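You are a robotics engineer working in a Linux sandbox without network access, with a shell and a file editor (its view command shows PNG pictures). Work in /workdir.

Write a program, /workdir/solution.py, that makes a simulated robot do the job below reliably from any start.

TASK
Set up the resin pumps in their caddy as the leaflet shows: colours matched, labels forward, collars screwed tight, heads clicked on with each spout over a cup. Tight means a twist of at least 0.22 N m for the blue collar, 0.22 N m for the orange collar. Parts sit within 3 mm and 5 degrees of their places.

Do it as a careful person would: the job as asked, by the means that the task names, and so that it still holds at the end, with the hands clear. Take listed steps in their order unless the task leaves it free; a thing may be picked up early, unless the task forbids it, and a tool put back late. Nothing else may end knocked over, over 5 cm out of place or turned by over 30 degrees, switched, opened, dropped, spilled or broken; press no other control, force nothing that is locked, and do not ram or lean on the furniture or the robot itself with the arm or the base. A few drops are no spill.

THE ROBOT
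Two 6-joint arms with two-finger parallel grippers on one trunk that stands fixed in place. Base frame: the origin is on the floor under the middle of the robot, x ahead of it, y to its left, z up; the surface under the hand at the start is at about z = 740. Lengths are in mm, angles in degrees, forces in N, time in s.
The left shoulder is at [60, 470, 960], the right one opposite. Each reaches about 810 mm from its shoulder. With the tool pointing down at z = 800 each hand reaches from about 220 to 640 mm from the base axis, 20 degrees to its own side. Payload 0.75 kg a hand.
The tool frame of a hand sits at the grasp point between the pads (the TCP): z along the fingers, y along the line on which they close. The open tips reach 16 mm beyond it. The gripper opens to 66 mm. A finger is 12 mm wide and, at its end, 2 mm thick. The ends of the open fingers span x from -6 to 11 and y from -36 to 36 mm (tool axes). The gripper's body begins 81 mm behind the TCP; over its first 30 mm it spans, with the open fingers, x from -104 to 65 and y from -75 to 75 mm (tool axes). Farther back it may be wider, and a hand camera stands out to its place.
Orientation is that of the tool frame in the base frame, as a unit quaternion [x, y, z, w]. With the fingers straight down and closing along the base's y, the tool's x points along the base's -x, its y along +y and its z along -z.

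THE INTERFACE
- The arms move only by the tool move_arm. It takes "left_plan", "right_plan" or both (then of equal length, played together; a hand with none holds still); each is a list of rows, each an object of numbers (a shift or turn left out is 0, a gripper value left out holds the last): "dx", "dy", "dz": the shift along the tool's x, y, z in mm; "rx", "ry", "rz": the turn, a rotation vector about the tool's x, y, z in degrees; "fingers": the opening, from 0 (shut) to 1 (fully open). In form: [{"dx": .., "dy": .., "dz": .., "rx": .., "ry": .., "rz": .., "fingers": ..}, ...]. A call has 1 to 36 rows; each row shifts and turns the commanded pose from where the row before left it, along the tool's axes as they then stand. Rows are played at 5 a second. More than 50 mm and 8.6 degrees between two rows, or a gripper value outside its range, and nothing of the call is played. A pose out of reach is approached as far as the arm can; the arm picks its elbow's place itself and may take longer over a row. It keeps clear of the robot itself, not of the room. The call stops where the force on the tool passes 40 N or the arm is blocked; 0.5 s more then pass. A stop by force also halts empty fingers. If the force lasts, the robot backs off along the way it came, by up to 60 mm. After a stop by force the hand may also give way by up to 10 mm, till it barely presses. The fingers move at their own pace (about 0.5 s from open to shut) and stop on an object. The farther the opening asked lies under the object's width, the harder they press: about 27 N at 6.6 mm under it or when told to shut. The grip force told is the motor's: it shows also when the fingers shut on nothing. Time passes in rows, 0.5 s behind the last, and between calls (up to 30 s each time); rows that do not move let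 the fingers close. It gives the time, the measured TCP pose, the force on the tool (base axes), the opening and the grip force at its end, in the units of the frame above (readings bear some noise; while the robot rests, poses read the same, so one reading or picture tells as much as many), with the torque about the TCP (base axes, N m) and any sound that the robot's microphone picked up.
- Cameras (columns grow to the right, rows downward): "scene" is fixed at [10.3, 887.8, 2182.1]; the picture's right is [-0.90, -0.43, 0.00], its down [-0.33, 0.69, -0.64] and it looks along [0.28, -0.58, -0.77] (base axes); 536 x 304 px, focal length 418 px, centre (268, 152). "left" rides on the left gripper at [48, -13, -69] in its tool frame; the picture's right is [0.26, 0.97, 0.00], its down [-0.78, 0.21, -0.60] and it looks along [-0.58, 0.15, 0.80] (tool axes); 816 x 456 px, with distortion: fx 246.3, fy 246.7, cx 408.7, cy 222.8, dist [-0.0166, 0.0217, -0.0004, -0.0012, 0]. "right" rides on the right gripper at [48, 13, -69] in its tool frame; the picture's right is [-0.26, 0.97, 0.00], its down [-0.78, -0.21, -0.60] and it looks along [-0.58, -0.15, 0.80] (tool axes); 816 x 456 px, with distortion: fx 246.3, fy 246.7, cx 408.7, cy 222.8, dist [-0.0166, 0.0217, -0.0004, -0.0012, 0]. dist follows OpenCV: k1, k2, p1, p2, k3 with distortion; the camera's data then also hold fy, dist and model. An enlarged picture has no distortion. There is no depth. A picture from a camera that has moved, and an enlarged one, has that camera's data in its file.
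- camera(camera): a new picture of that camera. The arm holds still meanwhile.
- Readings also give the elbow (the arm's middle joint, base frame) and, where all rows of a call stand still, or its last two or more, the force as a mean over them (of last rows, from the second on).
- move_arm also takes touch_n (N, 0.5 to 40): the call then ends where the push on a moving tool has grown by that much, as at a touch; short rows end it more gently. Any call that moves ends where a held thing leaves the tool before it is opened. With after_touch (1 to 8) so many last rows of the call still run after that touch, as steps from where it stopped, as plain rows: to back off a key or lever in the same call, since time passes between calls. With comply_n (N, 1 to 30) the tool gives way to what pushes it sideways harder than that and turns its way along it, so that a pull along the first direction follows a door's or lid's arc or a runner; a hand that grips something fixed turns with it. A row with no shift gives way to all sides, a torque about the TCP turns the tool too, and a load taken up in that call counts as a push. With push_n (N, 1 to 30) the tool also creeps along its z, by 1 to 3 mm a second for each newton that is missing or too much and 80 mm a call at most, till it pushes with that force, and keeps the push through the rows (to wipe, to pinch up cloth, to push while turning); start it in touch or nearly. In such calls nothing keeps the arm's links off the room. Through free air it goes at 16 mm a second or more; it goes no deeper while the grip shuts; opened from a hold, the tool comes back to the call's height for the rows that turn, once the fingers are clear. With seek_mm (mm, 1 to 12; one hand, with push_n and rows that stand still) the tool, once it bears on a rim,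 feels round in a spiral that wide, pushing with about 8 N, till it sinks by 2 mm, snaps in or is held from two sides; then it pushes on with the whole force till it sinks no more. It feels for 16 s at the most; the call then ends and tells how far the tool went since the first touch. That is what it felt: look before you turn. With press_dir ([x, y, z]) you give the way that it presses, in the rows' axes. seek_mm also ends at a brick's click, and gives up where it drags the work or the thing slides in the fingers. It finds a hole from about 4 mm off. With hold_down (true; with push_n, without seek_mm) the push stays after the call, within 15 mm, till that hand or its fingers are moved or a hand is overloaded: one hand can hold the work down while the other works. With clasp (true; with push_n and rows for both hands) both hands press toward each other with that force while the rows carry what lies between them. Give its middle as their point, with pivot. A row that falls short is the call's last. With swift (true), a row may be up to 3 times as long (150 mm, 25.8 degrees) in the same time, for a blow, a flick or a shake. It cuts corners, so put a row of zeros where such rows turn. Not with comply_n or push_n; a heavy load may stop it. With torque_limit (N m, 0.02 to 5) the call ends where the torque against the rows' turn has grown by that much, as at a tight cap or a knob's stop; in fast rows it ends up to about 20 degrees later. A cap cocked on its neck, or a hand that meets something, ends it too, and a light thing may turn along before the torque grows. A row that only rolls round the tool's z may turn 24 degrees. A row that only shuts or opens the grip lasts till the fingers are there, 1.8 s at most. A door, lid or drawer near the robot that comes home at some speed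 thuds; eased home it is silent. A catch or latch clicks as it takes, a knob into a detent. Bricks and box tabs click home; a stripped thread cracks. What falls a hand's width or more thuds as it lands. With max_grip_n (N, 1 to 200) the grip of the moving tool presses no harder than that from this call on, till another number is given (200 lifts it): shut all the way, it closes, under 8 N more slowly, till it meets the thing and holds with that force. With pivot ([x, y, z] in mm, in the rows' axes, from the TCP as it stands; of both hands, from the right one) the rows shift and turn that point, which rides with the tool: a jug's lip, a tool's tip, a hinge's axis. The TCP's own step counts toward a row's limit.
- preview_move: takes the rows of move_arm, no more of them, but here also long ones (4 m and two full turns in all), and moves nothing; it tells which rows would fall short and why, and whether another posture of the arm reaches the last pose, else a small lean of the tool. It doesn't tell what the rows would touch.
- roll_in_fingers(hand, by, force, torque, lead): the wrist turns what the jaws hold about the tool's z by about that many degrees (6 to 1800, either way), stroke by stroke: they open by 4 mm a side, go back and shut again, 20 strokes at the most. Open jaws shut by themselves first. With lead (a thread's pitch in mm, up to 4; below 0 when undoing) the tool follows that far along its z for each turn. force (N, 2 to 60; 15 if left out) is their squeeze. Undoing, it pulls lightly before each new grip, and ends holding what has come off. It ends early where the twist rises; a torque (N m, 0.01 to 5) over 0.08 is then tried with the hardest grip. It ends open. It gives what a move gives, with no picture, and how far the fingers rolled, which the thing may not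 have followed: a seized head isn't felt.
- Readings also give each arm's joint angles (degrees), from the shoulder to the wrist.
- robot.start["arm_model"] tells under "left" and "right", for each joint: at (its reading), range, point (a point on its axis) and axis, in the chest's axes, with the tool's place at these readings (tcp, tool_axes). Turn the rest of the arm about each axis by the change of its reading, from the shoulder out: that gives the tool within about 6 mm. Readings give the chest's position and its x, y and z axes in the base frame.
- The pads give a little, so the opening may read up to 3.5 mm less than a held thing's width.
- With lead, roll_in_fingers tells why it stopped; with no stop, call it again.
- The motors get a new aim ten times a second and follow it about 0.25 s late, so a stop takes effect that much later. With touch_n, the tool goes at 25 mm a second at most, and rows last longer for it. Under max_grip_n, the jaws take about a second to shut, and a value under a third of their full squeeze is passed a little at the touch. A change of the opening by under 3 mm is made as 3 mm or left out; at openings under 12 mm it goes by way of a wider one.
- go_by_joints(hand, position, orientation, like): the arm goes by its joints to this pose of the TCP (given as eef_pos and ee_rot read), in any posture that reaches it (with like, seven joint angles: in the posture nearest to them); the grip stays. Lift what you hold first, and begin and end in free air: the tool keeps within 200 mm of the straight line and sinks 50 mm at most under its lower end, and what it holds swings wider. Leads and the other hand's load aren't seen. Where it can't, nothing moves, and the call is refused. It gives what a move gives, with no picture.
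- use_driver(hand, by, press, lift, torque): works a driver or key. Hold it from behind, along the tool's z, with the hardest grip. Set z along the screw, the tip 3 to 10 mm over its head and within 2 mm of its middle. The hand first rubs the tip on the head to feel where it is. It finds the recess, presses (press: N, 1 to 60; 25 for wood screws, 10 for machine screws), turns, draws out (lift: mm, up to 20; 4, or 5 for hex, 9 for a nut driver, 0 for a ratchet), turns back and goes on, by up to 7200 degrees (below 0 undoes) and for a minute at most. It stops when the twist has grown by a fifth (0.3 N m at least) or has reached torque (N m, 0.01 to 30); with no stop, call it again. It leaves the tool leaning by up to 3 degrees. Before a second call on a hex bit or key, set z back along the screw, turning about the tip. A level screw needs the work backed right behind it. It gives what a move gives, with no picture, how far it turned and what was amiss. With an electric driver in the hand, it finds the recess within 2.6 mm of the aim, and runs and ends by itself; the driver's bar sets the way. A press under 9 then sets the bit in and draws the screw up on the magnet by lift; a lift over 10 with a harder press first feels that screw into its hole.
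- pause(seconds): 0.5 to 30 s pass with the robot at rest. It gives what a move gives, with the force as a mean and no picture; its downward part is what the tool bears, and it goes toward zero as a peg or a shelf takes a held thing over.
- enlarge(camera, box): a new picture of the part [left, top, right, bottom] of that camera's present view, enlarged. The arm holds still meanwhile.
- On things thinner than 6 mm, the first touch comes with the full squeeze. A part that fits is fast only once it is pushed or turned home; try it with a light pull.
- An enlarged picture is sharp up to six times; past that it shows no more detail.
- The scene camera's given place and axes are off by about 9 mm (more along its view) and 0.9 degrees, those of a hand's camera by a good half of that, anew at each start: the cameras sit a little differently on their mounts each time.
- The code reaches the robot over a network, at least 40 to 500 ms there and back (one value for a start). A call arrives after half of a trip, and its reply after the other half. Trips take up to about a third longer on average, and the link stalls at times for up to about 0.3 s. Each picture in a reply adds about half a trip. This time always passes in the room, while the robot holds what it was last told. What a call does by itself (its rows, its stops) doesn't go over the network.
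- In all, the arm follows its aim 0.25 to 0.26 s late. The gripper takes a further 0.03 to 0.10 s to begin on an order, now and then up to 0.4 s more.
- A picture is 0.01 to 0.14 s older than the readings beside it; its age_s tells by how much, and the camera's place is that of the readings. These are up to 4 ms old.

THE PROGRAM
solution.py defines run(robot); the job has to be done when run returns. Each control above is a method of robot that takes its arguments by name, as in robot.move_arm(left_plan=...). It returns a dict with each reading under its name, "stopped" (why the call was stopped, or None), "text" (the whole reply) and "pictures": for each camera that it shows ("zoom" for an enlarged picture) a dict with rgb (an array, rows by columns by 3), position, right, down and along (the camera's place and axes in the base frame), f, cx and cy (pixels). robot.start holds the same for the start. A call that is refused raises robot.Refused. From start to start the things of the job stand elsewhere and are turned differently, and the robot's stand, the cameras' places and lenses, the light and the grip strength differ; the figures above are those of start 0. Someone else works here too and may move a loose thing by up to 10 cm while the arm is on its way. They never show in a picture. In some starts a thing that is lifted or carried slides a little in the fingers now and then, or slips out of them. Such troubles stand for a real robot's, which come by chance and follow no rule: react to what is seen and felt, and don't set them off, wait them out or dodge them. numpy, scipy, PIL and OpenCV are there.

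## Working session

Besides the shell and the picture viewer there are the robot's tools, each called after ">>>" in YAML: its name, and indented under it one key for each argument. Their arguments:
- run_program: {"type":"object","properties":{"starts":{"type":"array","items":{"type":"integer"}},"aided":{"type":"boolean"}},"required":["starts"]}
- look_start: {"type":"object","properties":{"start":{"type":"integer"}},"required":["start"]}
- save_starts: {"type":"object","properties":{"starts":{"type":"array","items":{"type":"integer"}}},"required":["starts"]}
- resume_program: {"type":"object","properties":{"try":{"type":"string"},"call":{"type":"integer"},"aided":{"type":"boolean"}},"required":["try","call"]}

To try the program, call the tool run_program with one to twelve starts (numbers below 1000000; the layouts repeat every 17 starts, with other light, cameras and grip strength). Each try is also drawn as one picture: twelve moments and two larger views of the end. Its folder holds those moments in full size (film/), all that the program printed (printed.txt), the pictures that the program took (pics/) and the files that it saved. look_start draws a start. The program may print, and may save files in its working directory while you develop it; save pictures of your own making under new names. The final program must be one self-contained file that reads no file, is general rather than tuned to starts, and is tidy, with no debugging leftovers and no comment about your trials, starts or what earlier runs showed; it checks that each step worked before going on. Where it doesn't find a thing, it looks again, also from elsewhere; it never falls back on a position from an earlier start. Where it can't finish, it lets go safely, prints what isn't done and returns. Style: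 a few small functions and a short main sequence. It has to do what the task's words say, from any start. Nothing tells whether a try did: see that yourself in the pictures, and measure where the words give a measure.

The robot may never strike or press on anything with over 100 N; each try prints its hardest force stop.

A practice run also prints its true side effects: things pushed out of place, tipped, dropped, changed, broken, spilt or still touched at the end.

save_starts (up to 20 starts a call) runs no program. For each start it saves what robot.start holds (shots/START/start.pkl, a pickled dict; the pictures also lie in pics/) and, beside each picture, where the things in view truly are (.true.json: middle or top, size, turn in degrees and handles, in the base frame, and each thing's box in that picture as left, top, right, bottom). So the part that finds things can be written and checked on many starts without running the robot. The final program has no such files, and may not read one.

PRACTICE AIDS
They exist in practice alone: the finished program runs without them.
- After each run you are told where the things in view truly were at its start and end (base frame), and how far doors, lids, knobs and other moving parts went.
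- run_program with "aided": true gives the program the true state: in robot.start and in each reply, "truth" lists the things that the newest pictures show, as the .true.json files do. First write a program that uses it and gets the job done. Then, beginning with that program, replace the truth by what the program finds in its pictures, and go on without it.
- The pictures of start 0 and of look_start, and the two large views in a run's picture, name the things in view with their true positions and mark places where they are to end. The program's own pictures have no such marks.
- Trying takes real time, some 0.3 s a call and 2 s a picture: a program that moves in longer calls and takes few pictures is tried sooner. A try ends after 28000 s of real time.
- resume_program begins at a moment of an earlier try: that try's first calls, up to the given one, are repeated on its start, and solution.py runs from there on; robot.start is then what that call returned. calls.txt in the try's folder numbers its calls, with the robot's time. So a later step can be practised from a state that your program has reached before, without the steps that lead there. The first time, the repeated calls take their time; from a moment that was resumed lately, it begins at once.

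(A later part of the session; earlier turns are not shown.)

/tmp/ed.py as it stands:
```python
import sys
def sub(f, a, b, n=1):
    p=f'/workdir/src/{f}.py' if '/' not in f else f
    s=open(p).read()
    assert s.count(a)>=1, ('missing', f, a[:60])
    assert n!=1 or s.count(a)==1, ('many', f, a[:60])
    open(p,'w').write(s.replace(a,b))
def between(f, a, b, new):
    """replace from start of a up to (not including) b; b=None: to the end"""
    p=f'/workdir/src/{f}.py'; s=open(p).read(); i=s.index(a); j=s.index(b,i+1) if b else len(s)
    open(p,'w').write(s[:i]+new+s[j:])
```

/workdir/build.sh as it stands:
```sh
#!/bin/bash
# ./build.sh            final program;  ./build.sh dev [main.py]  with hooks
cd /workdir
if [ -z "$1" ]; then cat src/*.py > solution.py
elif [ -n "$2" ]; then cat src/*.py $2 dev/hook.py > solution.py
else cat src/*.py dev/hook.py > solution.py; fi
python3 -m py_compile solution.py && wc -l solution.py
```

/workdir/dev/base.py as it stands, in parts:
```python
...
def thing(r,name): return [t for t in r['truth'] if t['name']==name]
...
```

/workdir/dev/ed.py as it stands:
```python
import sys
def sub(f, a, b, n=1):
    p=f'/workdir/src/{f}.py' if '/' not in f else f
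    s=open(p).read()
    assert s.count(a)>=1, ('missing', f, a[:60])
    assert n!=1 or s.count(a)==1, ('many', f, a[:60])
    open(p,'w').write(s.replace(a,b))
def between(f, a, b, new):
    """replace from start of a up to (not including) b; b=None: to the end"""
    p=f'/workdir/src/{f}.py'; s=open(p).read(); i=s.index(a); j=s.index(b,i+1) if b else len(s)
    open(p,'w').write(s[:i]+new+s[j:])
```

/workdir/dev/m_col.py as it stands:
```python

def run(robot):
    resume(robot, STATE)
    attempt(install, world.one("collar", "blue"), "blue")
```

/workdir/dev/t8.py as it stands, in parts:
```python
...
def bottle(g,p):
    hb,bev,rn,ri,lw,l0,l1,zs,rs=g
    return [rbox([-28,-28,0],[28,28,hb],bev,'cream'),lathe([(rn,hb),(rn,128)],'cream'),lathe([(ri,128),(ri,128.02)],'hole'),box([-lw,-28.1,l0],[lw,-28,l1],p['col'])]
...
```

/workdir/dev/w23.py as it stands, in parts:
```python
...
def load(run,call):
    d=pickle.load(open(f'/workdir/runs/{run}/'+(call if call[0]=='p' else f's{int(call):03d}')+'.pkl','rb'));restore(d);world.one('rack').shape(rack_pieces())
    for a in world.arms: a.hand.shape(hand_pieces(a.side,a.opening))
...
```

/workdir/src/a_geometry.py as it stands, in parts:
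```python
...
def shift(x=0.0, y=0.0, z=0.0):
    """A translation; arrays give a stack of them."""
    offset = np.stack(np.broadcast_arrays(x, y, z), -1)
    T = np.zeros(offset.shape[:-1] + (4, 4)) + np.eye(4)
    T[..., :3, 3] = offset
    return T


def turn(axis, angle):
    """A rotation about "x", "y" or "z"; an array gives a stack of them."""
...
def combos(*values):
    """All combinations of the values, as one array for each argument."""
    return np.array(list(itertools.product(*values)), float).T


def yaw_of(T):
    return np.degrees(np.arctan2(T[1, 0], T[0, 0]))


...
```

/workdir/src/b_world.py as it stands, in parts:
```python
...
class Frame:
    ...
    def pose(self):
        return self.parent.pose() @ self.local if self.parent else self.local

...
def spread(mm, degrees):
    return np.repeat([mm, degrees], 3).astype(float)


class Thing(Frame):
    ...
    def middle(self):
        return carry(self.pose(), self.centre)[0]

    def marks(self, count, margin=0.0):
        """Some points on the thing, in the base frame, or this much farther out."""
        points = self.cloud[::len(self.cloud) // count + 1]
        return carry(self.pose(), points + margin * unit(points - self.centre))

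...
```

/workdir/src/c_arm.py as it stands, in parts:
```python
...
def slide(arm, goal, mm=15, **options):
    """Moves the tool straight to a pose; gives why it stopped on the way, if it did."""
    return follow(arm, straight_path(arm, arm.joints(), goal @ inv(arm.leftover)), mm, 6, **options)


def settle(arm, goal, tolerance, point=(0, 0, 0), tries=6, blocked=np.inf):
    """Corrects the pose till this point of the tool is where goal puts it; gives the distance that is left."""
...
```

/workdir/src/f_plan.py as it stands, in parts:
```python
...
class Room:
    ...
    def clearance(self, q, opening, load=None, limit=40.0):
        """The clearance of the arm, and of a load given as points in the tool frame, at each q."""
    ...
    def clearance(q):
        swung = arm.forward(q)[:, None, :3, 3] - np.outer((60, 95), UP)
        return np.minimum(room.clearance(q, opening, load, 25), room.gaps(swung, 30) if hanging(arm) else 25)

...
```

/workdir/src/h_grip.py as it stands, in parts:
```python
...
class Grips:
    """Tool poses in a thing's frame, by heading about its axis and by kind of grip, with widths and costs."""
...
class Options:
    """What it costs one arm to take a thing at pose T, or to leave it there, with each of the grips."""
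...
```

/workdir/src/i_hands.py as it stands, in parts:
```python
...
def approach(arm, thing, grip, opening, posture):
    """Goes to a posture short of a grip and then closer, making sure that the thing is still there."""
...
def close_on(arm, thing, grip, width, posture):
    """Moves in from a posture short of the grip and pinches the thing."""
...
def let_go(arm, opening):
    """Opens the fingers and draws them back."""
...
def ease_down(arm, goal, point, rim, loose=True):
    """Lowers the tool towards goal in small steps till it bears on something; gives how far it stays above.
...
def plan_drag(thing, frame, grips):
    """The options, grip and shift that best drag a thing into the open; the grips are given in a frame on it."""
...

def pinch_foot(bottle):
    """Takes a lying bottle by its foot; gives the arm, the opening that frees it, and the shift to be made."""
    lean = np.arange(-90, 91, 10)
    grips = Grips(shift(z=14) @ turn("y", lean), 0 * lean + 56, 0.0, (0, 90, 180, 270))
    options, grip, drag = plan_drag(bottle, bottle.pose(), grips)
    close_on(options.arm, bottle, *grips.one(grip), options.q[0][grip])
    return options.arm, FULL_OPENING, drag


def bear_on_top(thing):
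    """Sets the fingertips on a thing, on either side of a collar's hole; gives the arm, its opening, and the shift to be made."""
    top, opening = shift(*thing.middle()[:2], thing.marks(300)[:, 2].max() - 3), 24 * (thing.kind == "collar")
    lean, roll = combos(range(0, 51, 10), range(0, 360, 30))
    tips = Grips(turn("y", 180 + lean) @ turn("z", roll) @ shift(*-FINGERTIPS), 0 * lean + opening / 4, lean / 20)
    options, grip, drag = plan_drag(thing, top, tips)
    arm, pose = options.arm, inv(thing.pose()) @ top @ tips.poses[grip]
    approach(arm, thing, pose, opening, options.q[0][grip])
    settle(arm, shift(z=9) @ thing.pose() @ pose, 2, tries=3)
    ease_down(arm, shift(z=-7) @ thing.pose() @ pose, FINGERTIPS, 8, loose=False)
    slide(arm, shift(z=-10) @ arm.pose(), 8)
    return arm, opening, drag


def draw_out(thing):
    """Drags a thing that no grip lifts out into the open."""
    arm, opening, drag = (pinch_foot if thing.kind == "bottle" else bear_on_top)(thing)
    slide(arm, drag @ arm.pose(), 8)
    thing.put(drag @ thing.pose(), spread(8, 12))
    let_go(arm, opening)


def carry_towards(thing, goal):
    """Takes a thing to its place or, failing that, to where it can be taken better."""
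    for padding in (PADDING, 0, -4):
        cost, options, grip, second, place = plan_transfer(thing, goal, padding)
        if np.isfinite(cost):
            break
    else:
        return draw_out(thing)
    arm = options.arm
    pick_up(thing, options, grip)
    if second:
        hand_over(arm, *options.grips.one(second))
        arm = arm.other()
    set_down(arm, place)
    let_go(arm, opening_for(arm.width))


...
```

```bash
cd /workdir; cat > dev/w35.py <<'E'
from w23 import *
for run,p in (('033_start49','p107'),('033_start44','p110')):
    load(run,p); load(run,'p%03d'%(int(p[1:])+1))
    t=world.one('collar','blue'); arm=world.arms[1]; rack=world.one('rack')
    print(run,t.pose()[:3,3],t.pose()[:3,2].round(2),'in rack',(inv(rack.pose())@t.pose())[:3,3],'rack yaw',yaw_of(rack.pose()))
    kinds=[(h,lean,short) for h in (10,13,16) for lean in range(-180,180,10) for short in (0,5,10,13)]
    h,lean,short=np.transpose(kinds)
    g=Grips(shift(z=h)@turn('y',180+lean)@shift(z=-short),0*h+35.7,0.0)
    o=Options(arm,t,t.pose(),40,g,padding=0)
    idx=np.argwhere(np.isfinite(o.costs)); print(len(idx))
    rows=[]
    for a,b in idx:
        T=t.pose()@g.poses[a,b]
        if T[2,2]>-0.2: continue
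        q=o.q[1][a,b]
        rows.append((float(o.room.clearance(q,56,limit=16)),float(o.room.clearance(q,46,limit=16)),a*15,h[b],lean[b],short[b],round(o.costs[a,b],1),T[:3,2].round(2),T[:3,1].round(2),q.round()))
    rows.sort(key=lambda r:-r[1])
    for r in rows[:8]: print(np.round(r[:7],1),*r[7:])
    print()
    for r in [r for r in rows if r[3]==10 and r[5]<=10][:5]: print(np.round(r[:7],1),*r[7:])
E
cd dev; python3 w35.py
```

```text
033_start49 [ 636.4 -231.   745.9] [0.1 0.2 1. ] in rack [-108.3  106.9    6.2] rack yaw -88.91704225326787
1056
[  1.6   7.6 345.   16.  -60.   13.    1.5] [ 0.8 -0.3 -0.5] [ 0.2  0.9 -0.3] [ 37.  57.  74. -81.  45.  99.]
[  0.7   6.2 345.   16.  -60.   10.    1.5] [ 0.8 -0.3 -0.5] [ 0.2  0.9 -0.3] [ 36.  58.  73. -81.  45.  99.]
[  1.6   5.  345.   13.  -60.   13.    1.5] [ 0.8 -0.3 -0.5] [ 0.2  0.9 -0.3] [ 37.  57.  74. -81.  45.  99.]
[ -1.    3.4 345.   16.  -60.    5.    1.6] [ 0.8 -0.3 -0.5] [ 0.2  0.9 -0.3] [ 36.  58.  72. -81.  45.  98.]
[  0.    3.4 345.   13.  -60.   10.    1.5] [ 0.8 -0.3 -0.5] [ 0.2  0.9 -0.3] [ 36.  58.  73. -81.  45.  99.]
[  0.9   2.6 345.   10.  -50.   13.    1.4] [ 0.7 -0.3 -0.7] [ 0.2  0.9 -0.3] [ 35.  58.  67. -62.  46.  81.]
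[  1.7   2.2 345.   13.  -50.   13.    1.3] [ 0.7 -0.3 -0.7] [ 0.2  0.9 -0.3] [ 35.  57.  67. -62.  47.  80.]
[  2.1   2.1 165.   16.   40.   13.    1.5] [ 0.5 -0.3 -0.8] [-0.2 -0.9  0.3] [  34.   59.   57.  -44.   54. -117.]

[ -0.    0.6 345.   10.  -50.   10.    1.4] [ 0.7 -0.3 -0.7] [ 0.2  0.9 -0.3] [ 35.  58.  67. -62.  46.  81.]
[ -0.2   0.5 345.   10.  -60.   10.    1.6] [ 0.8 -0.3 -0.5] [ 0.2  0.9 -0.3] [ 36.  58.  73. -82.  45. 100.]
[ -3.1  -0.  165.   10.   50.    0.    1.5] [ 0.7 -0.3 -0.7] [-0.2 -0.9  0.3] [  34.   60.   65.  -62.   46. -100.]
[ -1.6  -0.7 345.   10.  -50.    5.    1.5] [ 0.7 -0.3 -0.7] [ 0.2  0.9 -0.3] [ 35.  59.  66. -62.  46.  80.]
[ -1.2  -0.9 165.   10.   40.    5.    1.6] [ 0.5 -0.3 -0.8] [-0.2 -0.9  0.3] [  33.   61.   56.  -44.   53. -117.]
033_start44 [ 616.6 -269.7  746.9] [0.3 0.1 0.9] in rack [-91.5 109.8   7.1] rack yaw -86.27056016357864
1378
[  0.3   4.2 120.   16.   60.   13.    1.7] [ 0.6 -0.6 -0.6] [-0.5 -0.8  0.3] [ 36.  62.  60. -59.  65. -90.]
[  0.1   4.  300.   16.  -60.   13.    1.7] [ 0.6 -0.6 -0.6] [ 0.5  0.8 -0.3] [ 36.  62.  60. -59.  65.  90.]
[ -0.1   3.8 120.   13.   60.   13.    1.7] [ 0.6 -0.6 -0.6] [-0.5 -0.8  0.3] [ 36.  62.  60. -59.  65. -89.]
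[ -0.2   3.6 300.   13.  -60.   13.    1.7] [ 0.6 -0.6 -0.6] [ 0.5  0.8 -0.3] [ 36.  62.  60. -59.  65.  91.]
[ -0.5   3.4 120.   10.   60.   13.    1.7] [ 0.6 -0.6 -0.6] [-0.5 -0.8  0.3] [ 36.  62.  60. -60.  65. -89.]
[ -0.6   3.3 300.   10.  -60.   13.    1.7] [ 0.6 -0.6 -0.6] [ 0.5  0.8 -0.3] [ 36.  62.  60. -60.  65.  91.]
[ -1.5   2.4 120.   16.   60.   10.    1.7] [ 0.6 -0.6 -0.6] [-0.5 -0.8  0.3] [ 36.  62.  59. -59.  65. -90.]
[ -1.6   2.2 300.   16.  -60.   10.    1.7] [ 0.6 -0.6 -0.6] [ 0.5  0.8 -0.3] [ 36.  62.  59. -59.  65.  90.]

[ -2.3   1.6 120.   10.   60.   10.    1.7] [ 0.6 -0.6 -0.6] [-0.5 -0.8  0.3] [ 36.  62.  60. -60.  64. -89.]
[ -2.4   1.5 300.   10.  -60.   10.    1.7] [ 0.6 -0.6 -0.6] [ 0.5  0.8 -0.3] [ 36.  62.  60. -60.  64.  91.]
[ -4.8  -1.3 120.   10.   50.   10.    1.9] [ 0.4 -0.5 -0.7] [-0.5 -0.8  0.3] [  34.   63.   53.  -47.   67. -100.]
[ -4.7  -1.4 120.   10.   60.    5.    1.8] [ 0.6 -0.6 -0.6] [-0.5 -0.8  0.3] [ 35.  63.  59. -60.  64. -89.]
[ -4.6  -1.5 300.   10.  -60.    5.    1.8] [ 0.6 -0.6 -0.6] [ 0.5  0.8 -0.3] [ 35.  63.  59. -60.  64.  91.]
```

```bash
cd /workdir/dev; python3 - <<'E'
from ed import *
between('i_hands','def pinch_foot','def carry_towards','''def pinch_foot(bottle):
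    """Takes a lying bottle by its foot and drags it; gives the arm and the shift that it made."""
    lean = np.arange(-90, 91, 10)
    grips = Grips(shift(z=14) @ turn("y", lean), 0 * lean + 56, 0.0, (0, 90, 180, 270))
    options, grip, drag = plan_drag(bottle, bottle.pose(), grips)
    close_on(options.arm, bottle, *grips.one(grip), options.q[0][grip])
    slide(options.arm, drag @ options.arm.pose(), 8)
    let_go(options.arm, FULL_OPENING)
    return drag


def hook_top(thing):
    """Sets the fingertips on a thing, or into its hole, and drags it; they stand a little apart, so that shutting them frees it."""
    top = shift(*thing.middle()[:2], thing.marks(300)[:, 2].max() - 3)
    lean, roll = combos(range(0, 51, 10), range(0, 360, 30))
    tips = Grips(turn("y", 180 + lean) @ turn("z", roll) @ shift(*-FINGERTIPS), 0 * lean, lean / 20)
    options, grip, drag = plan_drag(thing, top, tips)
    arm, pose = options.arm, inv(thing.pose()) @ top @ tips.poses[grip]
    approach(arm, thing, pose, 5, options.q[0][grip])
    settle(arm, shift(z=9) @ thing.pose() @ pose, 2, tries=3)
    ease_down(arm, shift(z=-7) @ thing.pose() @ pose, FINGERTIPS, 8, loose=False)
    for move in (shift(z=-6), drag, shift(z=12)):
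        slide(arm, move @ arm.pose(), 8)
    let_go(arm, 0)
    return drag


def draw_out(thing):
    """Drags a thing that no grip lifts out into the open."""
    drag = pinch_foot(thing) if thing.kind == "bottle" else hook_top(thing)
    thing.put(drag @ thing.pose(), spread(8, 12))


''')
sub('i_hands','drags it; gives the arm and the shift that it made.','drags it; gives the shift.')
E
cd ..; dev/mkres 033_start49 322 dev/m_col.py
```

```text
2541 solution.py
```

>>> resume_program:
  try: "033_start49"
  call: 322
  aided: true

```text
start 49: the program ran to its end; ended at 682 s after 67 calls; force stops 0; side effects: none; picture: runs/036_start49/film.png
truly, at the start (base frame, mm): pump caddy middle [517.0, -94.0, 760.0], turned -91.0 degrees; square resin bottle middle [668.0, 106.0, 791.0], turned -91.0 degrees; blue pump middle [603.0, -383.0, 830.0], turned -90.0 degrees; dosing cup middle [484.0, 243.0, 769.0], turned -18.0 degrees; square hardener bottle middle [614.0, 188.0, 812.0], turned -86.0 degrees; orange pump middle [602.0, -303.0, 830.0], turned -90.0 degrees; dosing cup middle [531.0, 63.0, 769.0], turned -89.0 degrees; blue collar middle [635.0, -234.0, 753.0], turned -159.0 degrees; blue pump head middle [357.0, -311.0, 752.0], turned 144.0 degrees; orange collar middle [592.0, -436.0, 757.0], turned 109.0 degrees; orange pump head middle [505.0, -456.0, 752.0], turned 31.0 degrees; pump board middle [528.0, -343.0, 806.0], turned -90.0 degrees; bottle board middle [505.0, 146.0, 744.0], turned -88.0 degrees
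truly, at the end (base frame, mm): pump caddy middle [324.0, -79.0, 760.0], turned 179.0 degrees; square resin bottle middle [379.0, -107.0, 820.0], turned 179.0 degrees; blue pump middle [379.0, -106.0, 842.0], turned -48.0 degrees; dosing cup middle [483.0, 244.0, 769.0], turned -18.0 degrees; square hardener bottle middle [269.0, -106.0, 820.0], turned 179.0 degrees; orange pump middle [270.0, -105.0, 842.0], turned -77.0 degrees; dosing cup middle [529.0, 64.0, 769.0], turned -89.0 degrees; blue collar middle [379.0, -107.0, 889.0], turned -134.0 degrees; blue pump head middle [357.0, -311.0, 752.0], turned 144.0 degrees; orange collar middle [593.0, -436.0, 757.0], turned 109.0 degrees; orange pump head middle [505.0, -456.0, 752.0], turned 31.0 degrees; pump board middle [528.0, -344.0, 806.0], turned -89.0 degrees; bottle board middle [504.0, 146.0, 744.0], turned -89.0 degrees
```

```bash
cd /workdir; W=150 dev/lg 036_start49 2 32 | grep -v "PIC\|settle\|fine\|plan_tr" | head -50;  dev/mkres 033_start44 329 dev/m_col.py
```

```text
[2] blue collar q 0.97 seen 1.00 chi 1 [2.3 5.1 1.4] tilt 16/16 yaw 3/-160
[2] SITS blue collar [285.2 -134.7 15.9 0. ]
[2] << plan none
[2] << plan none
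[2] << plan none
[2] >> draw_out blue collar
[3] right 13 [594.2, -211.1, 806.5] F [-6.1, -4.7, 3.9] w 5.9 
[4] blue collar q 0.97 seen 0.98 chi 1 [2.3 5.1 1.5] tilt 16/16 yaw 3/-160
[5] right 5 [611.9, -216.1, 792.9] F [-7.8, -5.4, 3.5] w 5.9 
[6] right 4 [609.8, -218.4, 793.5] F [7.9, 6.5, -5.7] w 5.9 
[7] blue collar q 0.96 seen 0.82 chi 1 [2.3 5.1 1.4] tilt 16/16 yaw 3/-160
[8] right 6 [628.9, -225.7, 785.4] F [-8.4, -5.3, 3.8] w 5.9 
[9] right 4 [627.0, -221.9, 783.6] F [2.1, 1.5, 2.3] w 5.9 
[10] right 5 [627.3, -223.3, 785.9] F [7.0, 5.9, -7.3] w 5.9 
[11] right 3 [627.3, -222.6, 783.2] F [-0.1, 0.1, 4.6] w 5.9 
[12] right 3 [627.4, -222.7, 782.8] F [-4.3, -2.6, 6.9] w 5.6 
[13] right 3 [628.7, -222.6, 782.6] F [-3.1, -1.0, 8.1] w 5.6 
[14] right 3 [629.2, -222.5, 782.2] F [-6.2, -4.3, 11.4] w 5.3 
[15] right 4 [629.5, -222.4, 782.4] F [0.1, 1.3, 4.5] w 5.3 
[15] << ease_down 13.0
[16] right 3 [631.9, -220.6, 780.7] F [-8.8, -5.4, 7.6] w 5.6 
[17] right 12 [610.4, -155.3, 774.5] F [-8.9, -8.6, 3.6] w 5.9 
[18] right 6 [611.8, -155.1, 788.6] F [8.8, 7.5, -7.1] w 5.9 
[18] >> let_go right 0
[19] right 2 [610.7, -156.3, 788.1] F [4.3, 2.9, -5.1] w 0.0 
[20] right 5 [577.9, -147.5, 817.3] F [7.8, 7.7, -5.3] w 0.0 
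[20] >> locate blue collar 1
[21] right 24 [586.7, -179.9, 827.0] F [1.4, 1.3, -3.8] w 66.0 
[22] << refit 0
[23] blue collar q 0.94 seen 1.00 chi 0 [2.7 3.8 0.3] tilt 89/90 yaw 164/-164
[24] blue collar q 0.99 seen 1.00 chi 2 [2.4 4.4 1.1] tilt 90/90 yaw -155/-164
[24] SITS blue collar [268.8 -121.6 90.2 -0. ]
[24] << plan none
[24] << plan 6.1 right w35.7 h330 lean70 at[-8.1 4.7 13.4] None [380.9 -104.1 880.4] cpu 4.9
[24] >> pick_up blue collar 
[25] right 29 [592.9, -199.6, 805.9] F [-8.5, -6.9, 2.3] w 56.1 
[26] blue collar q 0.97 seen 1.00 chi 1 [2.2 4.6 0.9] tilt 90/90 yaw -158/-164
[27] right 5 [603.5, -202.6, 790.5] F [-9.0, -6.2, 2.9] w 56.1 
[28] blue collar q 0.96 seen 1.00 chi 1 [2.2 4.7 0.9] tilt 90/90 yaw -109/-164
[29] right 5 [615.8, -205.3, 771.6] F [-12.7, -7.6, 6.4] w 56.1 
[30] right 3 [616.7, -204.7, 771.7] F [-0.3, 3.5, 10.3] w 56.4 
[31] right 3 [616.6, -204.7, 771.7] F [-9.5, -2.8, 10.7] w 56.1 
[32] right 3 [616.6, -204.9, 771.7] F [-1.8, 4.0, 11.0] w 56.1 
2541 solution.py
```

>>> resume_program:
  try: "033_start44"
  call: 329
  aided: true

```text
start 44: the program ran to its end; ended at 694 s after 68 calls; force stops 0; side effects: none; picture: runs/037_start44/film.png
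truly, at the start (base frame, mm): pump caddy middle [547.0, -99.0, 760.0], turned -93.0 degrees; square resin bottle middle [470.0, 165.0, 812.0], turned -145.0 degrees; blue pump middle [589.0, -403.0, 830.0], turned -86.0 degrees; dosing cup middle [405.0, 74.0, 769.0], turned 103.0 degrees; square hardener bottle middle [551.0, 252.0, 812.0], turned 139.0 degrees; orange pump middle [584.0, -323.0, 830.0], turned -86.0 degrees; dosing cup middle [437.0, 282.0, 756.0], turned -168.0 degrees; blue collar middle [619.0, -269.0, 754.0], turned -168.0 degrees; blue pump head middle [413.0, -385.0, 758.0], turned 19.0 degrees; orange collar middle [399.0, -290.0, 757.0], turned 70.0 degrees; orange pump head middle [559.0, -497.0, 753.0], turned 20.0 degrees; bottle board middle [501.0, 157.0, 744.0], turned -80.0 degrees; pump board middle [512.0, -368.0, 806.0], turned -86.0 degrees
truly, at the end (base frame, mm): pump caddy middle [346.0, -86.0, 760.0], turned 178.0 degrees; square resin bottle middle [401.0, -116.0, 820.0], turned 178.0 degrees; blue pump middle [401.0, -116.0, 842.0], turned -40.0 degrees; dosing cup middle [405.0, 74.0, 769.0], turned 103.0 degrees; square hardener bottle middle [290.0, -112.0, 820.0], turned 177.0 degrees; orange pump middle [291.0, -112.0, 842.0], turned -65.0 degrees; dosing cup middle [437.0, 282.0, 756.0], turned -168.0 degrees; blue collar middle [401.0, -116.0, 889.0], turned -106.0 degrees; orange pump head middle [558.0, -497.0, 753.0], turned 20.0 degrees; pump board middle [511.0, -368.0, 806.0], turned -86.0 degrees; bottle board middle [501.0, 157.0, 744.0], turned -80.0 degrees; leaflet middle [779.0, -28.0, 873.0], turned -84.0 degrees
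```

```bash
cd /workdir; W=150 dev/lg 037_start44 7 36 | grep -v "PIC\|settle\|fine\|plan_tr" | head -50;  W=150 dev/lg 036_start49 32 40 | grep -v "PIC\|settle\|fine\|plan_tr"; W=150 dev/lg 034_start44 32 40 | grep -v "PIC\|settle\|fine\|plan_tr"
```

```text
[7] right 6 [602.6, -249.2, 797.6] F [-3.8, -2.9, 2.8] w 6.1 
[8] blue collar q 0.94 seen 0.85 chi 1 [0.2 0.6 1.2] tilt 19/19 yaw 27/-168
[9] right 3 [599.3, -250.5, 796.6] F [1.5, 0.5, 2.3] w 6.1 
[10] right 5 [609.7, -260.6, 788.0] F [-11.0, -5.9, 2.8] w 6.1 
[11] right 3 [612.0, -259.6, 785.2] F [-10.8, -6.6, 3.4] w 6.1 
[12] right 3 [612.5, -259.2, 785.1] F [-0.7, 1.0, 2.8] w 6.1 
[13] right 3 [610.0, -261.2, 783.9] F [-7.6, -4.6, 2.8] w 6.1 
[14] right 3 [611.1, -260.2, 783.2] F [-7.9, -4.4, 3.1] w 6.1 
[15] right 3 [612.4, -259.7, 781.3] F [-6.6, -4.6, 4.6] w 5.8 
[16] right 3 [612.2, -259.9, 781.3] F [-3.7, -3.2, 4.4] w 5.8 
[17] right 3 [612.4, -259.9, 781.0] F [-8.5, -5.3, 7.5] w 5.8 
[18] right 3 [613.6, -259.1, 779.0] F [-1.9, -0.6, 7.5] w 5.8 
[19] right 3 [614.3, -258.9, 778.6] F [-1.5, -0.5, 10.0] w 5.8 
[20] right 4 [614.1, -258.7, 778.4] F [-1.9, -0.9, 6.0] w 5.4 
[20] << ease_down 7.2
[21] right 3 [614.6, -258.4, 778.5] F [-9.9, -3.9, 9.9] w 5.8 
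[22] right 12 [574.6, -197.7, 771.4] F [-7.7, -6.6, 3.8] w 6.1 
[23] right 6 [574.3, -198.0, 781.7] F [10.3, 9.2, -6.2] w 6.1 
[23] >> let_go right 0
[24] right 2 [573.8, -198.8, 782.3] F [5.8, 5.0, -4.4] w 0.0 
[25] right 5 [554.3, -179.0, 814.7] F [9.7, 9.3, -4.9] w 0.0 
[25] >> locate blue collar 1
[26] right 6 [555.1, -214.8, 828.1] F [9.7, 6.2, -3.7] w 65.9 
[27] << refit 0
[28] blue collar q 1.00 seen 1.00 chi 0 [0.6 -0.5 0.1] tilt 90/90 yaw 54/-153
[29] blue collar q 0.98 seen 1.00 chi 2 [0.3 -0.2 0.7] tilt 90/90 yaw -158/-153
[29] SITS blue collar [230.4 -121. 89.9 -0. ]
[29] << plan 4.6 right w35.7 h345 lean70 at[-9.1 2.4 13.4] None [401.1 -116.7 879.3] cpu 7.0
[29] >> pick_up blue collar 
[30] right 32 [576.9, -198.3, 808.2] F [-8.5, -6.0, 2.5] w 55.7 
[31] right 3 [580.6, -196.9, 808.7] F [-10.6, -6.5, 1.7] w 55.7 
[32] right 4 [584.4, -200.6, 811.8] F [3.4, 3.6, -3.2] w 55.7 
[33] blue collar q 0.99 seen 1.00 chi 1 [0.5 -0. 0.6] tilt 90/90 yaw 30/-153
[34] right 4 [589.9, -203.4, 792.7] F [7.3, 6.4, -3.6] w 55.7 
[35] right 4 [587.3, -203.6, 789.2] F [-10.7, -7.5, 2.0] w 55.7 
[36] blue collar q 0.88 seen 1.00 chi 0 [0.5 0. 0.6] tilt 90/90 yaw 29/-153
[32] right 3 [616.6, -204.9, 771.7] F [-1.8, 4.0, 11.0] w 56.1 
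[33] right 3 [616.4, -205.1, 771.7] F [-1.9, 3.0, 9.2] w 55.5 
[34] right 3 [616.2, -205.2, 771.7] F [1.1, 5.0, 6.5] w 55.2 
[35] right 3 [615.8, -205.5, 771.8] F [4.2, 4.2, 4.9] w 55.2 
[36] right 2 {'max_grip_n': 200} [614.9, -209.9, 770.1] F [0.6, 2.7, 5.4] w 33.8 
[37] right 8 [615.1, -220.4, 803.8] F [10.5, 7.7, -5.1] w 33.8 
[38] blue collar q 0.77 seen 1.00 chi 1 [3.5 5.2 0.7] tilt 89/90 yaw 138/-166
[38] >> set_down right 
[39] right 25 [378.7, -115.7, 943.0] F [-8.0, -3.6, 1.9] w 33.8 
[40] blue collar q 0.77 seen 0.98 chi 1 [2.4 4. 1.6] tilt 2/2 yaw 151/-136
[40] >> call_watcher right 
[32] blue collar q 0.98 seen 1.00 chi 0 [-0.3 -0.2 1.7] tilt 90/90 yaw -148/-159
[33] right 5 [611.1, -239.0, 768.3] F [-9.1, -5.3, 4.1] w 56.0 
[34] right 2 {'max_grip_n': 200} [611.9, -239.4, 768.1] F [-11.6, -7.8, 2.9] w 35.2 
[35] right 8 [611.8, -239.5, 804.3] F [1.0, 0.3, -5.3] w 35.2 
[36] blue collar q 0.98 seen 0.99 chi 0 [-0.1 0.4 0.6] tilt 90/90 yaw -162/-159
[36] >> set_down right 
[37] right 23 [400.8, -125.7, 948.0] F [-6.5, -2.5, 2.0] w 35.2 
[38] blue collar q 0.94 seen 0.89 chi 0 [1.1 -0.5 0.5] tilt 1/1 yaw 134/-152
[38] >> call_watcher right 
[39] left 18 [392.5, -67.6, 951.6] F [-6.8, 9.5, -0.2] w 65.9 
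[40] blue collar q 0.94 seen 0.90 chi 0 [1.1 -0.5 0.2] tilt 1/1 yaw 134/-152
```

```bash
cd /workdir; ./build.sh dev; cp -r src /tmp/src_038
```

```text
2534 solution.py
```

>>> run_program:
  starts: [51,52,56,57,58,59,60,61,63,65,66,67]
  aided: true

```text
start 51: the program ran to its end; ended at 1870 s after 926 calls; force stops 0; side effects: none; picture: runs/038_start51/film.png
truly, at the start (base frame, mm): pump caddy middle [482.0, -96.0, 760.0], turned -165.0 degrees; square resin bottle middle [627.0, 120.0, 812.0], turned -43.0 degrees; blue pump middle [621.0, -404.0, 830.0], turned -87.0 degrees; dosing cup middle [490.0, 148.0, 769.0], turned -107.0 degrees; square hardener bottle middle [512.0, 238.0, 812.0], turned -83.0 degrees; orange pump middle [616.0, -324.0, 830.0], turned -87.0 degrees; dosing cup middle [399.0, 272.0, 756.0], turned 65.0 degrees; blue collar middle [421.0, -298.0, 754.0], turned 157.0 degrees; blue pump head middle [514.0, -355.0, 771.0], turned 93.0 degrees; orange collar middle [432.0, -445.0, 755.0], turned 174.0 degrees; orange pump head middle [537.0, -470.0, 753.0], turned -111.0 degrees; pump board middle [543.0, -368.0, 806.0], turned -87.0 degrees; bottle board middle [531.0, 173.0, 744.0], turned -97.0 degrees
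truly, at the end (base frame, mm): pump caddy middle [328.0, -69.0, 760.0], turned -179.0 degrees; square resin bottle middle [384.0, -96.0, 820.0], turned -179.0 degrees; dosing cup middle [381.0, -35.0, 777.0], turned -137.0 degrees; square hardener bottle middle [274.0, -98.0, 820.0], turned -180.0 degrees; dosing cup middle [274.0, -35.0, 777.0], turned 153.0 degrees; blue collar middle [384.0, -96.0, 880.0], turned -88.0 degrees; blue pump head middle [384.0, -70.0, 921.0], turned -178.0 degrees; orange collar middle [274.0, -98.0, 880.0], turned -30.0 degrees; orange pump head middle [273.0, -71.0, 921.0], turned -179.0 degrees; pump board middle [542.0, -368.0, 806.0], turned -87.0 degrees
the orange cup is not where it was
the fingers did not get hold of the orange cup
All done.

start 52: the program ran to its end; ended at 1679 s after 772 calls; force stops 0; side effects: none; picture: runs/038_start52/film.png
truly, at the start (base frame, mm): pump caddy middle [535.0, -86.0, 760.0], turned -87.0 degrees; square resin bottle middle [691.0, 128.0, 768.0], turned -94.0 degrees; blue pump middle [540.0, -423.0, 830.0], turned -98.0 degrees; dosing cup middle [372.0, 95.0, 756.0], turned 79.0 degrees; square hardener bottle middle [417.0, 208.0, 812.0], turned 36.0 degrees; orange pump middle [551.0, -344.0, 830.0], turned -98.0 degrees; dosing cup middle [494.0, 193.0, 769.0], turned 168.0 degrees; blue collar middle [495.0, -413.0, 757.0], turned -9.0 degrees; blue pump head middle [327.0, -396.0, 753.0], turned -77.0 degrees; orange collar middle [400.0, -319.0, 757.0], turned 132.0 degrees; orange pump head middle [398.0, -522.0, 752.0], turned -107.0 degrees; pump board middle [471.0, -373.0, 806.0], turned -98.0 degrees; bottle board middle [516.0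, 150.0, 744.0], turned -91.0 degrees
truly, at the end (base frame, mm): pump caddy middle [355.0, -98.0, 760.0], turned 177.0 degrees; square resin bottle middle [409.0, -128.0, 820.0], turned 177.0 degrees; dosing cup middle [414.0, -67.0, 777.0], turned 114.0 degrees; square hardener bottle middle [299.0, -123.0, 820.0], turned 176.0 degrees; dosing cup middle [303.0, -62.0, 777.0], turned 140.0 degrees; blue collar middle [409.0, -128.0, 880.0], turned 80.0 degrees; blue pump head middle [411.0, -102.0, 921.0], turned 177.0 degrees; orange collar middle [299.0, -123.0, 880.0], turned 62.0 degrees; orange pump head middle [301.0, -97.0, 921.0], turned 175.0 degrees; pump board middle [471.0, -373.0, 806.0], turned -98.0 degrees
All done.

start 56: the program ran to its end; ended at 1569 s after 804 calls; force stops 0; side effects: none; picture: runs/038_start56/film.png
truly, at the start (base frame, mm): pump caddy middle [518.0, -95.0, 760.0], turned -90.0 degrees; square resin bottle middle [664.0, 181.0, 768.0], turned -8.0 degrees; blue pump middle [570.0, -397.0, 830.0], turned -88.0 degrees; dosing cup middle [460.0, 141.0, 769.0], turned 104.0 degrees; square hardener bottle middle [470.0, 251.0, 812.0], turned -117.0 degrees; orange pump middle [568.0, -317.0, 830.0], turned -88.0 degrees; dosing cup middle [563.0, 91.0, 769.0], turned 45.0 degrees; blue collar middle [520.0, -268.0, 757.0], turned -35.0 degrees; blue pump head middle [378.0, -377.0, 752.0], turned 174.0 degrees; orange collar middle [609.0, -450.0, 754.0], turned 21.0 degrees; orange pump head middle [441.0, -513.0, 752.0], turned -67.0 degrees; pump board middle [494.0, -359.0, 806.0], turned -88.0 degrees
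truly, at the end (base frame, mm): pump caddy middle [333.0, -78.0, 760.0], turned 176.0 degrees; square resin bottle middle [387.0, -110.0, 820.0], turned 176.0 degrees; dosing cup middle [391.0, -47.0, 777.0], turned 96.0 degrees; square hardener bottle middle [277.0, -102.0, 820.0], turned 176.0 degrees; dosing cup middle [280.0, -43.0, 780.0], turned 0.0 degrees; blue collar middle [387.0, -110.0, 880.0], turned -70.0 degrees; blue pump head middle [389.0, -83.0, 921.0], turned 175.0 degrees; orange collar middle [277.0, -102.0, 880.0], turned 119.0 degrees; orange pump head middle [279.0, -77.0, 921.0], turned 176.0 degrees; pump board middle [494.0, -359.0, 806.0], turned -88.0 degrees
All done.

start 57: the program ran to its end; ended at 1318 s after 753 calls; force stops 0; side effects: none; picture: runs/038_start57/film.png
truly, at the start (base frame, mm): pump caddy middle [576.0, -98.0, 760.0], turned 84.0 degrees; square resin bottle middle [550.0, 118.0, 812.0], turned -60.0 degrees; blue pump middle [595.0, -391.0, 830.0], turned -93.0 degrees; dosing cup middle [451.0, 126.0, 769.0], turned 10.0 degrees; square hardener bottle middle [617.0, 224.0, 812.0], turned -111.0 degrees; orange pump middle [599.0, -311.0, 830.0], turned -93.0 degrees; dosing cup middle [448.0, 220.0, 769.0], turned -8.0 degrees; blue collar middle [535.0, -282.0, 757.0], turned -93.0 degrees; blue pump head middle [501.0, -366.0, 758.0], turned 99.0 degrees; orange collar middle [400.0, -409.0, 754.0], turned -21.0 degrees; orange pump head middle [506.0, -443.0, 755.0], turned -63.0 degrees; bottle board middle [517.0, 140.0, 744.0], turned -92.0 degrees; pump board middle [522.0, -347.0, 806.0], turned -93.0 degrees
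truly, at the end (base frame, mm): pump caddy middle [329.0, -79.0, 760.0], turned 177.0 degrees; square resin bottle middle [383.0, -109.0, 820.0], turned 176.0 degrees; dosing cup middle [386.0, -49.0, 777.0], turned -80.0 degrees; square hardener bottle middle [273.0, -104.0, 820.0], turned 177.0 degrees; dosing cup middle [278.0, -41.0, 777.0], turned -39.0 degrees; blue collar middle [383.0, -109.0, 880.0], turned -117.0 degrees; blue pump head middle [383.0, -83.0, 921.0], turned 177.0 degrees; orange collar middle [273.0, -104.0, 880.0], turned -93.0 degrees; orange pump head middle [273.0, -78.0, 921.0], turned 178.0 degrees; pump board middle [522.0, -347.0, 806.0], turned -93.0 degrees
All done.

start 58: the program ran to its end; ended at 1474 s after 793 calls; force stops 0; side effects: none; picture: runs/038_start58/film.png
truly, at the start (base frame, mm): pump caddy middle [518.0, -95.0, 760.0], turned -90.0 degrees; square resin bottle middle [618.0, 80.0, 812.0], turned 1.0 degrees; blue pump middle [593.0, -394.0, 830.0], turned -86.0 degrees; dosing cup middle [474.0, 147.0, 769.0], turned -172.0 degrees; square hardener bottle middle [571.0, 215.0, 812.0], turned -114.0 degrees; orange pump middle [588.0, -314.0, 830.0], turned -86.0 degrees; dosing cup middle [457.0, 255.0, 769.0], turned -179.0 degrees; blue collar middle [625.0, -253.0, 753.0], turned -168.0 degrees; blue pump head middle [537.0, -407.0, 758.0], turned 180.0 degrees; orange collar middle [401.0, -379.0, 755.0], turned 128.0 degrees; orange pump head middle [454.0, -493.0, 753.0], turned -16.0 degrees; pump board middle [516.0, -359.0, 806.0], turned -86.0 degrees; bottle board middle [538.0, 168.0, 744.0], turned -91.0 degrees
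truly, at the end (base frame, mm): pump caddy middle [342.0, -87.0, 760.0], turned 178.0 degrees; square resin bottle middle [395.0, -117.0, 820.0], turned 179.0 degrees; dosing cup middle [399.0, -56.0, 777.0], turned 161.0 degrees; square hardener bottle middle [286.0, -113.0, 820.0], turned 177.0 degrees; dosing cup middle [287.0, -50.0, 777.0], turned 180.0 degrees; blue collar middle [395.0, -117.0, 880.0], turned -170.0 degrees; blue pump head middle [397.0, -92.0, 921.0], turned 177.0 degrees; orange collar middle [286.0, -113.0, 880.0], turned -94.0 degrees; orange pump head middle [287.0, -86.0, 921.0], turned 179.0 degrees; pump board middle [513.0, -357.0, 806.0], turned -87.0 degrees
All done.

start 59: the program ran to its end; ended at 1416 s after 820 calls; force stops 0; side effects: none; picture: runs/038_start59/film.png
truly, at the start (base frame, mm): pump caddy middle [518.0, -95.0, 760.0], turned -90.0 degrees; square resin bottle middle [599.0, 62.0, 812.0], turned 75.0 degrees; blue pump middle [587.0, -401.0, 830.0], turned -91.0 degrees; dosing cup middle [472.0, 66.0, 769.0], turned -104.0 degrees; square hardener bottle middle [531.0, 345.0, 768.0], turned -89.0 degrees; orange pump middle [589.0, -321.0, 830.0], turned -91.0 degrees; dosing cup middle [371.0, 257.0, 756.0], turned -96.0 degrees; blue collar middle [406.0, -361.0, 757.0], turned -135.0 degrees; blue pump head middle [514.0, -355.0, 768.0], turned -118.0 degrees; orange collar middle [465.0, -261.0, 757.0], turned 126.0 degrees; orange pump head middle [427.0, -524.0, 752.0], turned 102.0 degrees; bottle board middle [518.0, 150.0, 744.0], turned -90.0 degrees; pump board middle [513.0, -360.0, 806.0], turned -91.0 degrees
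truly, at the end (base frame, mm): pump caddy middle [329.0, -79.0, 760.0], turned -175.0 degrees; square resin bottle middle [387.0, -102.0, 820.0], turned -176.0 degrees; dosing cup middle [383.0, -41.0, 777.0], turned -118.0 degrees; square hardener bottle middle [276.0, -111.0, 820.0], turned -176.0 degrees; dosing cup middle [271.0, -48.0, 777.0], turned 27.0 degrees; blue collar middle [387.0, -102.0, 880.0], turned 159.0 degrees; blue pump head middle [384.0, -75.0, 921.0], turned -175.0 degrees; orange collar middle [276.0, -111.0, 880.0], turned 137.0 degrees; orange pump head middle [276.0, -85.0, 921.0], turned -178.0 degrees; pump board middle [513.0, -360.0, 806.0], turned -91.0 degrees
All done.

start 60: the program ran to its end; ended at 1324 s after 715 calls; force stops 0; side effects: none; picture: runs/038_start60/film.png
truly, at the start (base frame, mm): pump caddy middle [584.0, -39.0, 760.0], turned 20.0 degrees; square resin bottle middle [550.0, 172.0, 812.0], turned 172.0 degrees; blue pump middle [632.0, -344.0, 830.0], turned -97.0 degrees; dosing cup middle [442.0, 242.0, 756.0], turned 117.0 degrees; square hardener bottle middle [651.0, 312.0, 809.0], turned -133.0 degrees; orange pump middle [641.0, -265.0, 830.0], turned -97.0 degrees; dosing cup middle [523.0, 307.0, 769.0], turned -54.0 degrees; blue collar middle [466.0, -394.0, 754.0], turned -111.0 degrees; blue pump head middle [535.0, -278.0, 771.0], turned 83.0 degrees; orange collar middle [462.0, -236.0, 757.0], turned 99.0 degrees; orange pump head middle [500.0, -330.0, 758.0], turned -127.0 degrees; pump board middle [562.0, -296.0, 806.0], turned -97.0 degrees; bottle board middle [584.0, 201.0, 744.0], turned -100.0 degrees
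truly, at the end (base frame, mm): pump caddy middle [339.0, -71.0, 760.0], turned 179.0 degrees; square resin bottle middle [394.0, -100.0, 820.0], turned 178.0 degrees; dosing cup middle [397.0, -38.0, 777.0], turned -93.0 degrees; square hardener bottle middle [284.0, -99.0, 820.0], turned 178.0 degrees; orange pump middle [284.0, -98.0, 842.0], turned -100.0 degrees; dosing cup middle [285.0, -34.0, 777.0], turned -95.0 degrees; blue collar middle [394.0, -100.0, 880.0], turned -133.0 degrees; blue pump head middle [395.0, -74.0, 921.0], turned 179.0 degrees; orange collar middle [284.0, -99.0, 880.0], turned -44.0 degrees; orange pump head middle [283.0, -72.0, 921.0], turned -180.0 degrees; pump board middle [561.0, -308.0, 806.0], turned -92.0 degrees
All done.

start 61: the program ran to its end; ended at 1351 s after 769 calls; force stops 0; side effects: none; picture: runs/038_start61/film.png
truly, at the start (base frame, mm): pump caddy middle [547.0, -99.0, 760.0], turned -93.0 degrees; square resin bottle middle [470.0, 165.0, 812.0], turned -145.0 degrees; blue pump middle [589.0, -403.0, 830.0], turned -86.0 degrees; dosing cup middle [405.0, 74.0, 769.0], turned 103.0 degrees; square hardener bottle middle [551.0, 252.0, 812.0], turned 139.0 degrees; orange pump middle [584.0, -323.0, 830.0], turned -86.0 degrees; dosing cup middle [437.0, 282.0, 756.0], turned -168.0 degrees; blue collar middle [619.0, -269.0, 754.0], turned -168.0 degrees; blue pump head middle [413.0, -385.0, 758.0], turned 19.0 degrees; orange collar middle [399.0, -290.0, 757.0], turned 70.0 degrees; orange pump head middle [559.0, -497.0, 753.0], turned 20.0 degrees; bottle board middle [501.0, 157.0, 744.0], turned -80.0 degrees; pump board middle [512.0, -368.0, 806.0], turned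 -86.0 degrees
truly, at the end (base frame, mm): pump caddy middle [334.0, -84.0, 760.0], turned 177.0 degrees; square resin bottle middle [388.0, -115.0, 820.0], turned 177.0 degrees; dosing cup middle [392.0, -53.0, 777.0], turned 101.0 degrees; square hardener bottle middle [278.0, -109.0, 820.0], turned 176.0 degrees; dosing cup middle [282.0, -46.0, 777.0], turned 42.0 degrees; blue collar middle [388.0, -115.0, 880.0], turned 180.0 degrees; blue pump head middle [389.0, -89.0, 921.0], turned 178.0 degrees; orange collar middle [278.0, -109.0, 880.0], turned 72.0 degrees; orange pump head middle [279.0, -84.0, 921.0], turned 179.0 degrees; pump board middle [511.0, -369.0, 806.0], turned -86.0 degrees
All done.

start 63: the program ran to its end; ended at 1524 s after 756 calls; force stops 0; side effects: none; picture: runs/038_start63/film.png
truly, at the start (base frame, mm): pump caddy middle [535.0, -36.0, 760.0], turned -26.0 degrees; square resin bottle middle [582.0, 136.0, 812.0], turned -72.0 degrees; blue pump middle [616.0, -315.0, 830.0], turned -90.0 degrees; dosing cup middle [378.0, 155.0, 756.0], turned 98.0 degrees; square hardener bottle middle [642.0, 384.0, 768.0], turned -25.0 degrees; orange pump middle [616.0, -235.0, 830.0], turned -90.0 degrees; dosing cup middle [500.0, 252.0, 769.0], turned 73.0 degrees; blue collar middle [551.0, -210.0, 757.0], turned -90.0 degrees; blue pump head middle [512.0, -260.0, 771.0], turned 90.0 degrees; orange collar middle [460.0, -204.0, 757.0], turned -122.0 degrees; orange pump head middle [525.0, -361.0, 753.0], turned 148.0 degrees; bottle board middle [518.0, 200.0, 744.0], turned -90.0 degrees; pump board middle [541.0, -275.0, 806.0], turned -90.0 degrees
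truly, at the end (base frame, mm): pump caddy middle [317.0, -79.0, 760.0], turned -174.0 degrees; square resin bottle middle [375.0, -101.0, 820.0], turned -175.0 degrees; dosing cup middle [369.0, -40.0, 777.0], turned -175.0 degrees; square hardener bottle middle [266.0, -112.0, 820.0], turned -175.0 degrees; dosing cup middle [258.0, -50.0, 777.0], turned 38.0 degrees; blue collar middle [375.0, -101.0, 880.0], turned -12.0 degrees; blue pump head middle [373.0, -75.0, 921.0], turned -175.0 degrees; orange collar middle [266.0, -112.0, 880.0], turned -150.0 degrees; orange pump head middle [263.0, -86.0, 921.0], turned -174.0 degrees; pump board middle [535.0, -286.0, 806.0], turned -88.0 degrees; bottle board middle [518.0, 200.0, 744.0], turned -90.0 degrees
the blue bottle is not where it was
All done.

start 65: the program ran to its end; ended at 1475 s after 820 calls; force stops 0; side effects: none; picture: runs/038_start65/film.png
truly, at the start (base frame, mm): pump caddy middle [564.0, -98.0, 760.0], turned -110.0 degrees; square resin bottle middle [593.0, 119.0, 812.0], turned -13.0 degrees; blue pump middle [605.0, -387.0, 830.0], turned -81.0 degrees; dosing cup middle [407.0, 82.0, 769.0], turned -62.0 degrees; square hardener bottle middle [604.0, 245.0, 812.0], turned 53.0 degrees; orange pump middle [593.0, -308.0, 830.0], turned -81.0 degrees; dosing cup middle [499.0, 251.0, 769.0], turned 75.0 degrees; blue collar middle [544.0, -366.0, 757.0], turned 169.0 degrees; blue pump head middle [619.0, -442.0, 753.0], turned 125.0 degrees; orange collar middle [456.0, -304.0, 757.0], turned -81.0 degrees; orange pump head middle [463.0, -448.0, 758.0], turned -112.0 degrees; bottle board middle [505.0, 155.0, 744.0], turned -88.0 degrees; pump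 board middle [525.0, -359.0, 806.0], turned -81.0 degrees
truly, at the end (base frame, mm): pump caddy middle [330.0, -89.0, 760.0], turned 178.0 degrees; square resin bottle middle [384.0, -118.0, 820.0], turned 178.0 degrees; dosing cup middle [388.0, -56.0, 777.0], turned -64.0 degrees; square hardener bottle middle [274.0, -116.0, 820.0], turned 178.0 degrees; dosing cup middle [274.0, -53.0, 777.0], turned 50.0 degrees; blue collar middle [384.0, -118.0, 880.0], turned 69.0 degrees; blue pump head middle [384.0, -93.0, 921.0], turned 178.0 degrees; orange collar middle [274.0, -116.0, 880.0], turned 143.0 degrees; orange pump head middle [274.0, -90.0, 921.0], turned 179.0 degrees; pump board middle [525.0, -359.0, 806.0], turned -81.0 degrees
All done.

start 66: the program ran to its end; ended at 1496 s after 838 calls; force stops 0; side effects: none; picture: runs/038_start66/film.png
truly, at the start (base frame, mm): pump caddy middle [517.0, -94.0, 760.0], turned -91.0 degrees; square resin bottle middle [668.0, 106.0, 791.0], turned -91.0 degrees; blue pump middle [603.0, -383.0, 830.0], turned -90.0 degrees; dosing cup middle [484.0, 243.0, 769.0], turned -18.0 degrees; square hardener bottle middle [614.0, 188.0, 812.0], turned -86.0 degrees; orange pump middle [602.0, -303.0, 830.0], turned -90.0 degrees; dosing cup middle [531.0, 63.0, 769.0], turned -89.0 degrees; blue collar middle [635.0, -234.0, 753.0], turned -159.0 degrees; blue pump head middle [357.0, -311.0, 752.0], turned 144.0 degrees; orange collar middle [592.0, -436.0, 757.0], turned 109.0 degrees; orange pump head middle [505.0, -456.0, 752.0], turned 31.0 degrees; pump board middle [528.0, -343.0, 806.0], turned -90.0 degrees; bottle board middle [505.0, 146.0, 744.0], turned -88.0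 degrees
truly, at the end (base frame, mm): pump caddy middle [317.0, -74.0, 760.0], turned 180.0 degrees; square resin bottle middle [372.0, -102.0, 820.0], turned 179.0 degrees; blue pump middle [372.0, -103.0, 842.0], turned -42.0 degrees; dosing cup middle [263.0, -39.0, 777.0], turned -33.0 degrees; square hardener bottle middle [262.0, -101.0, 820.0], turned 179.0 degrees; orange pump middle [262.0, -102.0, 842.0], turned -40.0 degrees; dosing cup middle [374.0, -40.0, 777.0], turned -109.0 degrees; blue collar middle [372.0, -102.0, 880.0], turned -23.0 degrees; blue pump head middle [373.0, -76.0, 921.0], turned 177.0 degrees; orange collar middle [262.0, -101.0, 880.0], turned 148.0 degrees; orange pump head middle [263.0, -76.0, 921.0], turned 178.0 degrees; pump board middle [528.0, -344.0, 806.0], turned -89.0 degrees
the orange cup cannot be set down as it is held
All done.

start 67: the program ran to its end; ended at 1514 s after 789 calls; force stops 0; side effects: none; picture: runs/038_start67/film.png
truly, at the start (base frame, mm): pump caddy middle [503.0, -78.0, 760.0], turned 170.0 degrees; square resin bottle middle [496.0, 193.0, 812.0], turned -126.0 degrees; blue pump middle [624.0, -395.0, 830.0], turned -92.0 degrees; dosing cup middle [516.0, 83.0, 769.0], turned -123.0 degrees; square hardener bottle middle [590.0, 238.0, 812.0], turned -140.0 degrees; orange pump middle [626.0, -315.0, 830.0], turned -92.0 degrees; dosing cup middle [384.0, 135.0, 756.0], turned -75.0 degrees; blue collar middle [559.0, -343.0, 757.0], turned -42.0 degrees; blue pump head middle [391.0, -250.0, 752.0], turned -18.0 degrees; orange collar middle [432.0, -375.0, 754.0], turned -140.0 degrees; orange pump head middle [510.0, -446.0, 754.0], turned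 43.0 degrees; bottle board middle [525.0, 152.0, 744.0], turned -92.0 degrees; pump board middle [550.0, -353.0, 806.0], turned -92.0 degrees
truly, at the end (base frame, mm): pump caddy middle [332.0, -78.0, 760.0], turned 174.0 degrees; square resin bottle middle [384.0, -111.0, 820.0], turned 174.0 degrees; dosing cup middle [280.0, -36.0, 777.0], turned -160.0 degrees; square hardener bottle middle [275.0, -101.0, 820.0], turned 174.0 degrees; dosing cup middle [392.0, -49.0, 777.0], turned -35.0 degrees; blue collar middle [384.0, -111.0, 880.0], turned -74.0 degrees; blue pump head middle [386.0, -85.0, 921.0], turned 175.0 degrees; orange collar middle [275.0, -101.0, 880.0], turned 41.0 degrees; orange pump head middle [278.0, -74.0, 921.0], turned 174.0 degrees; pump board middle [550.0, -353.0, 806.0], turned -92.0 degrees
the blue head has slipped out of the fingers
the blue head is not where it was
All done.
```

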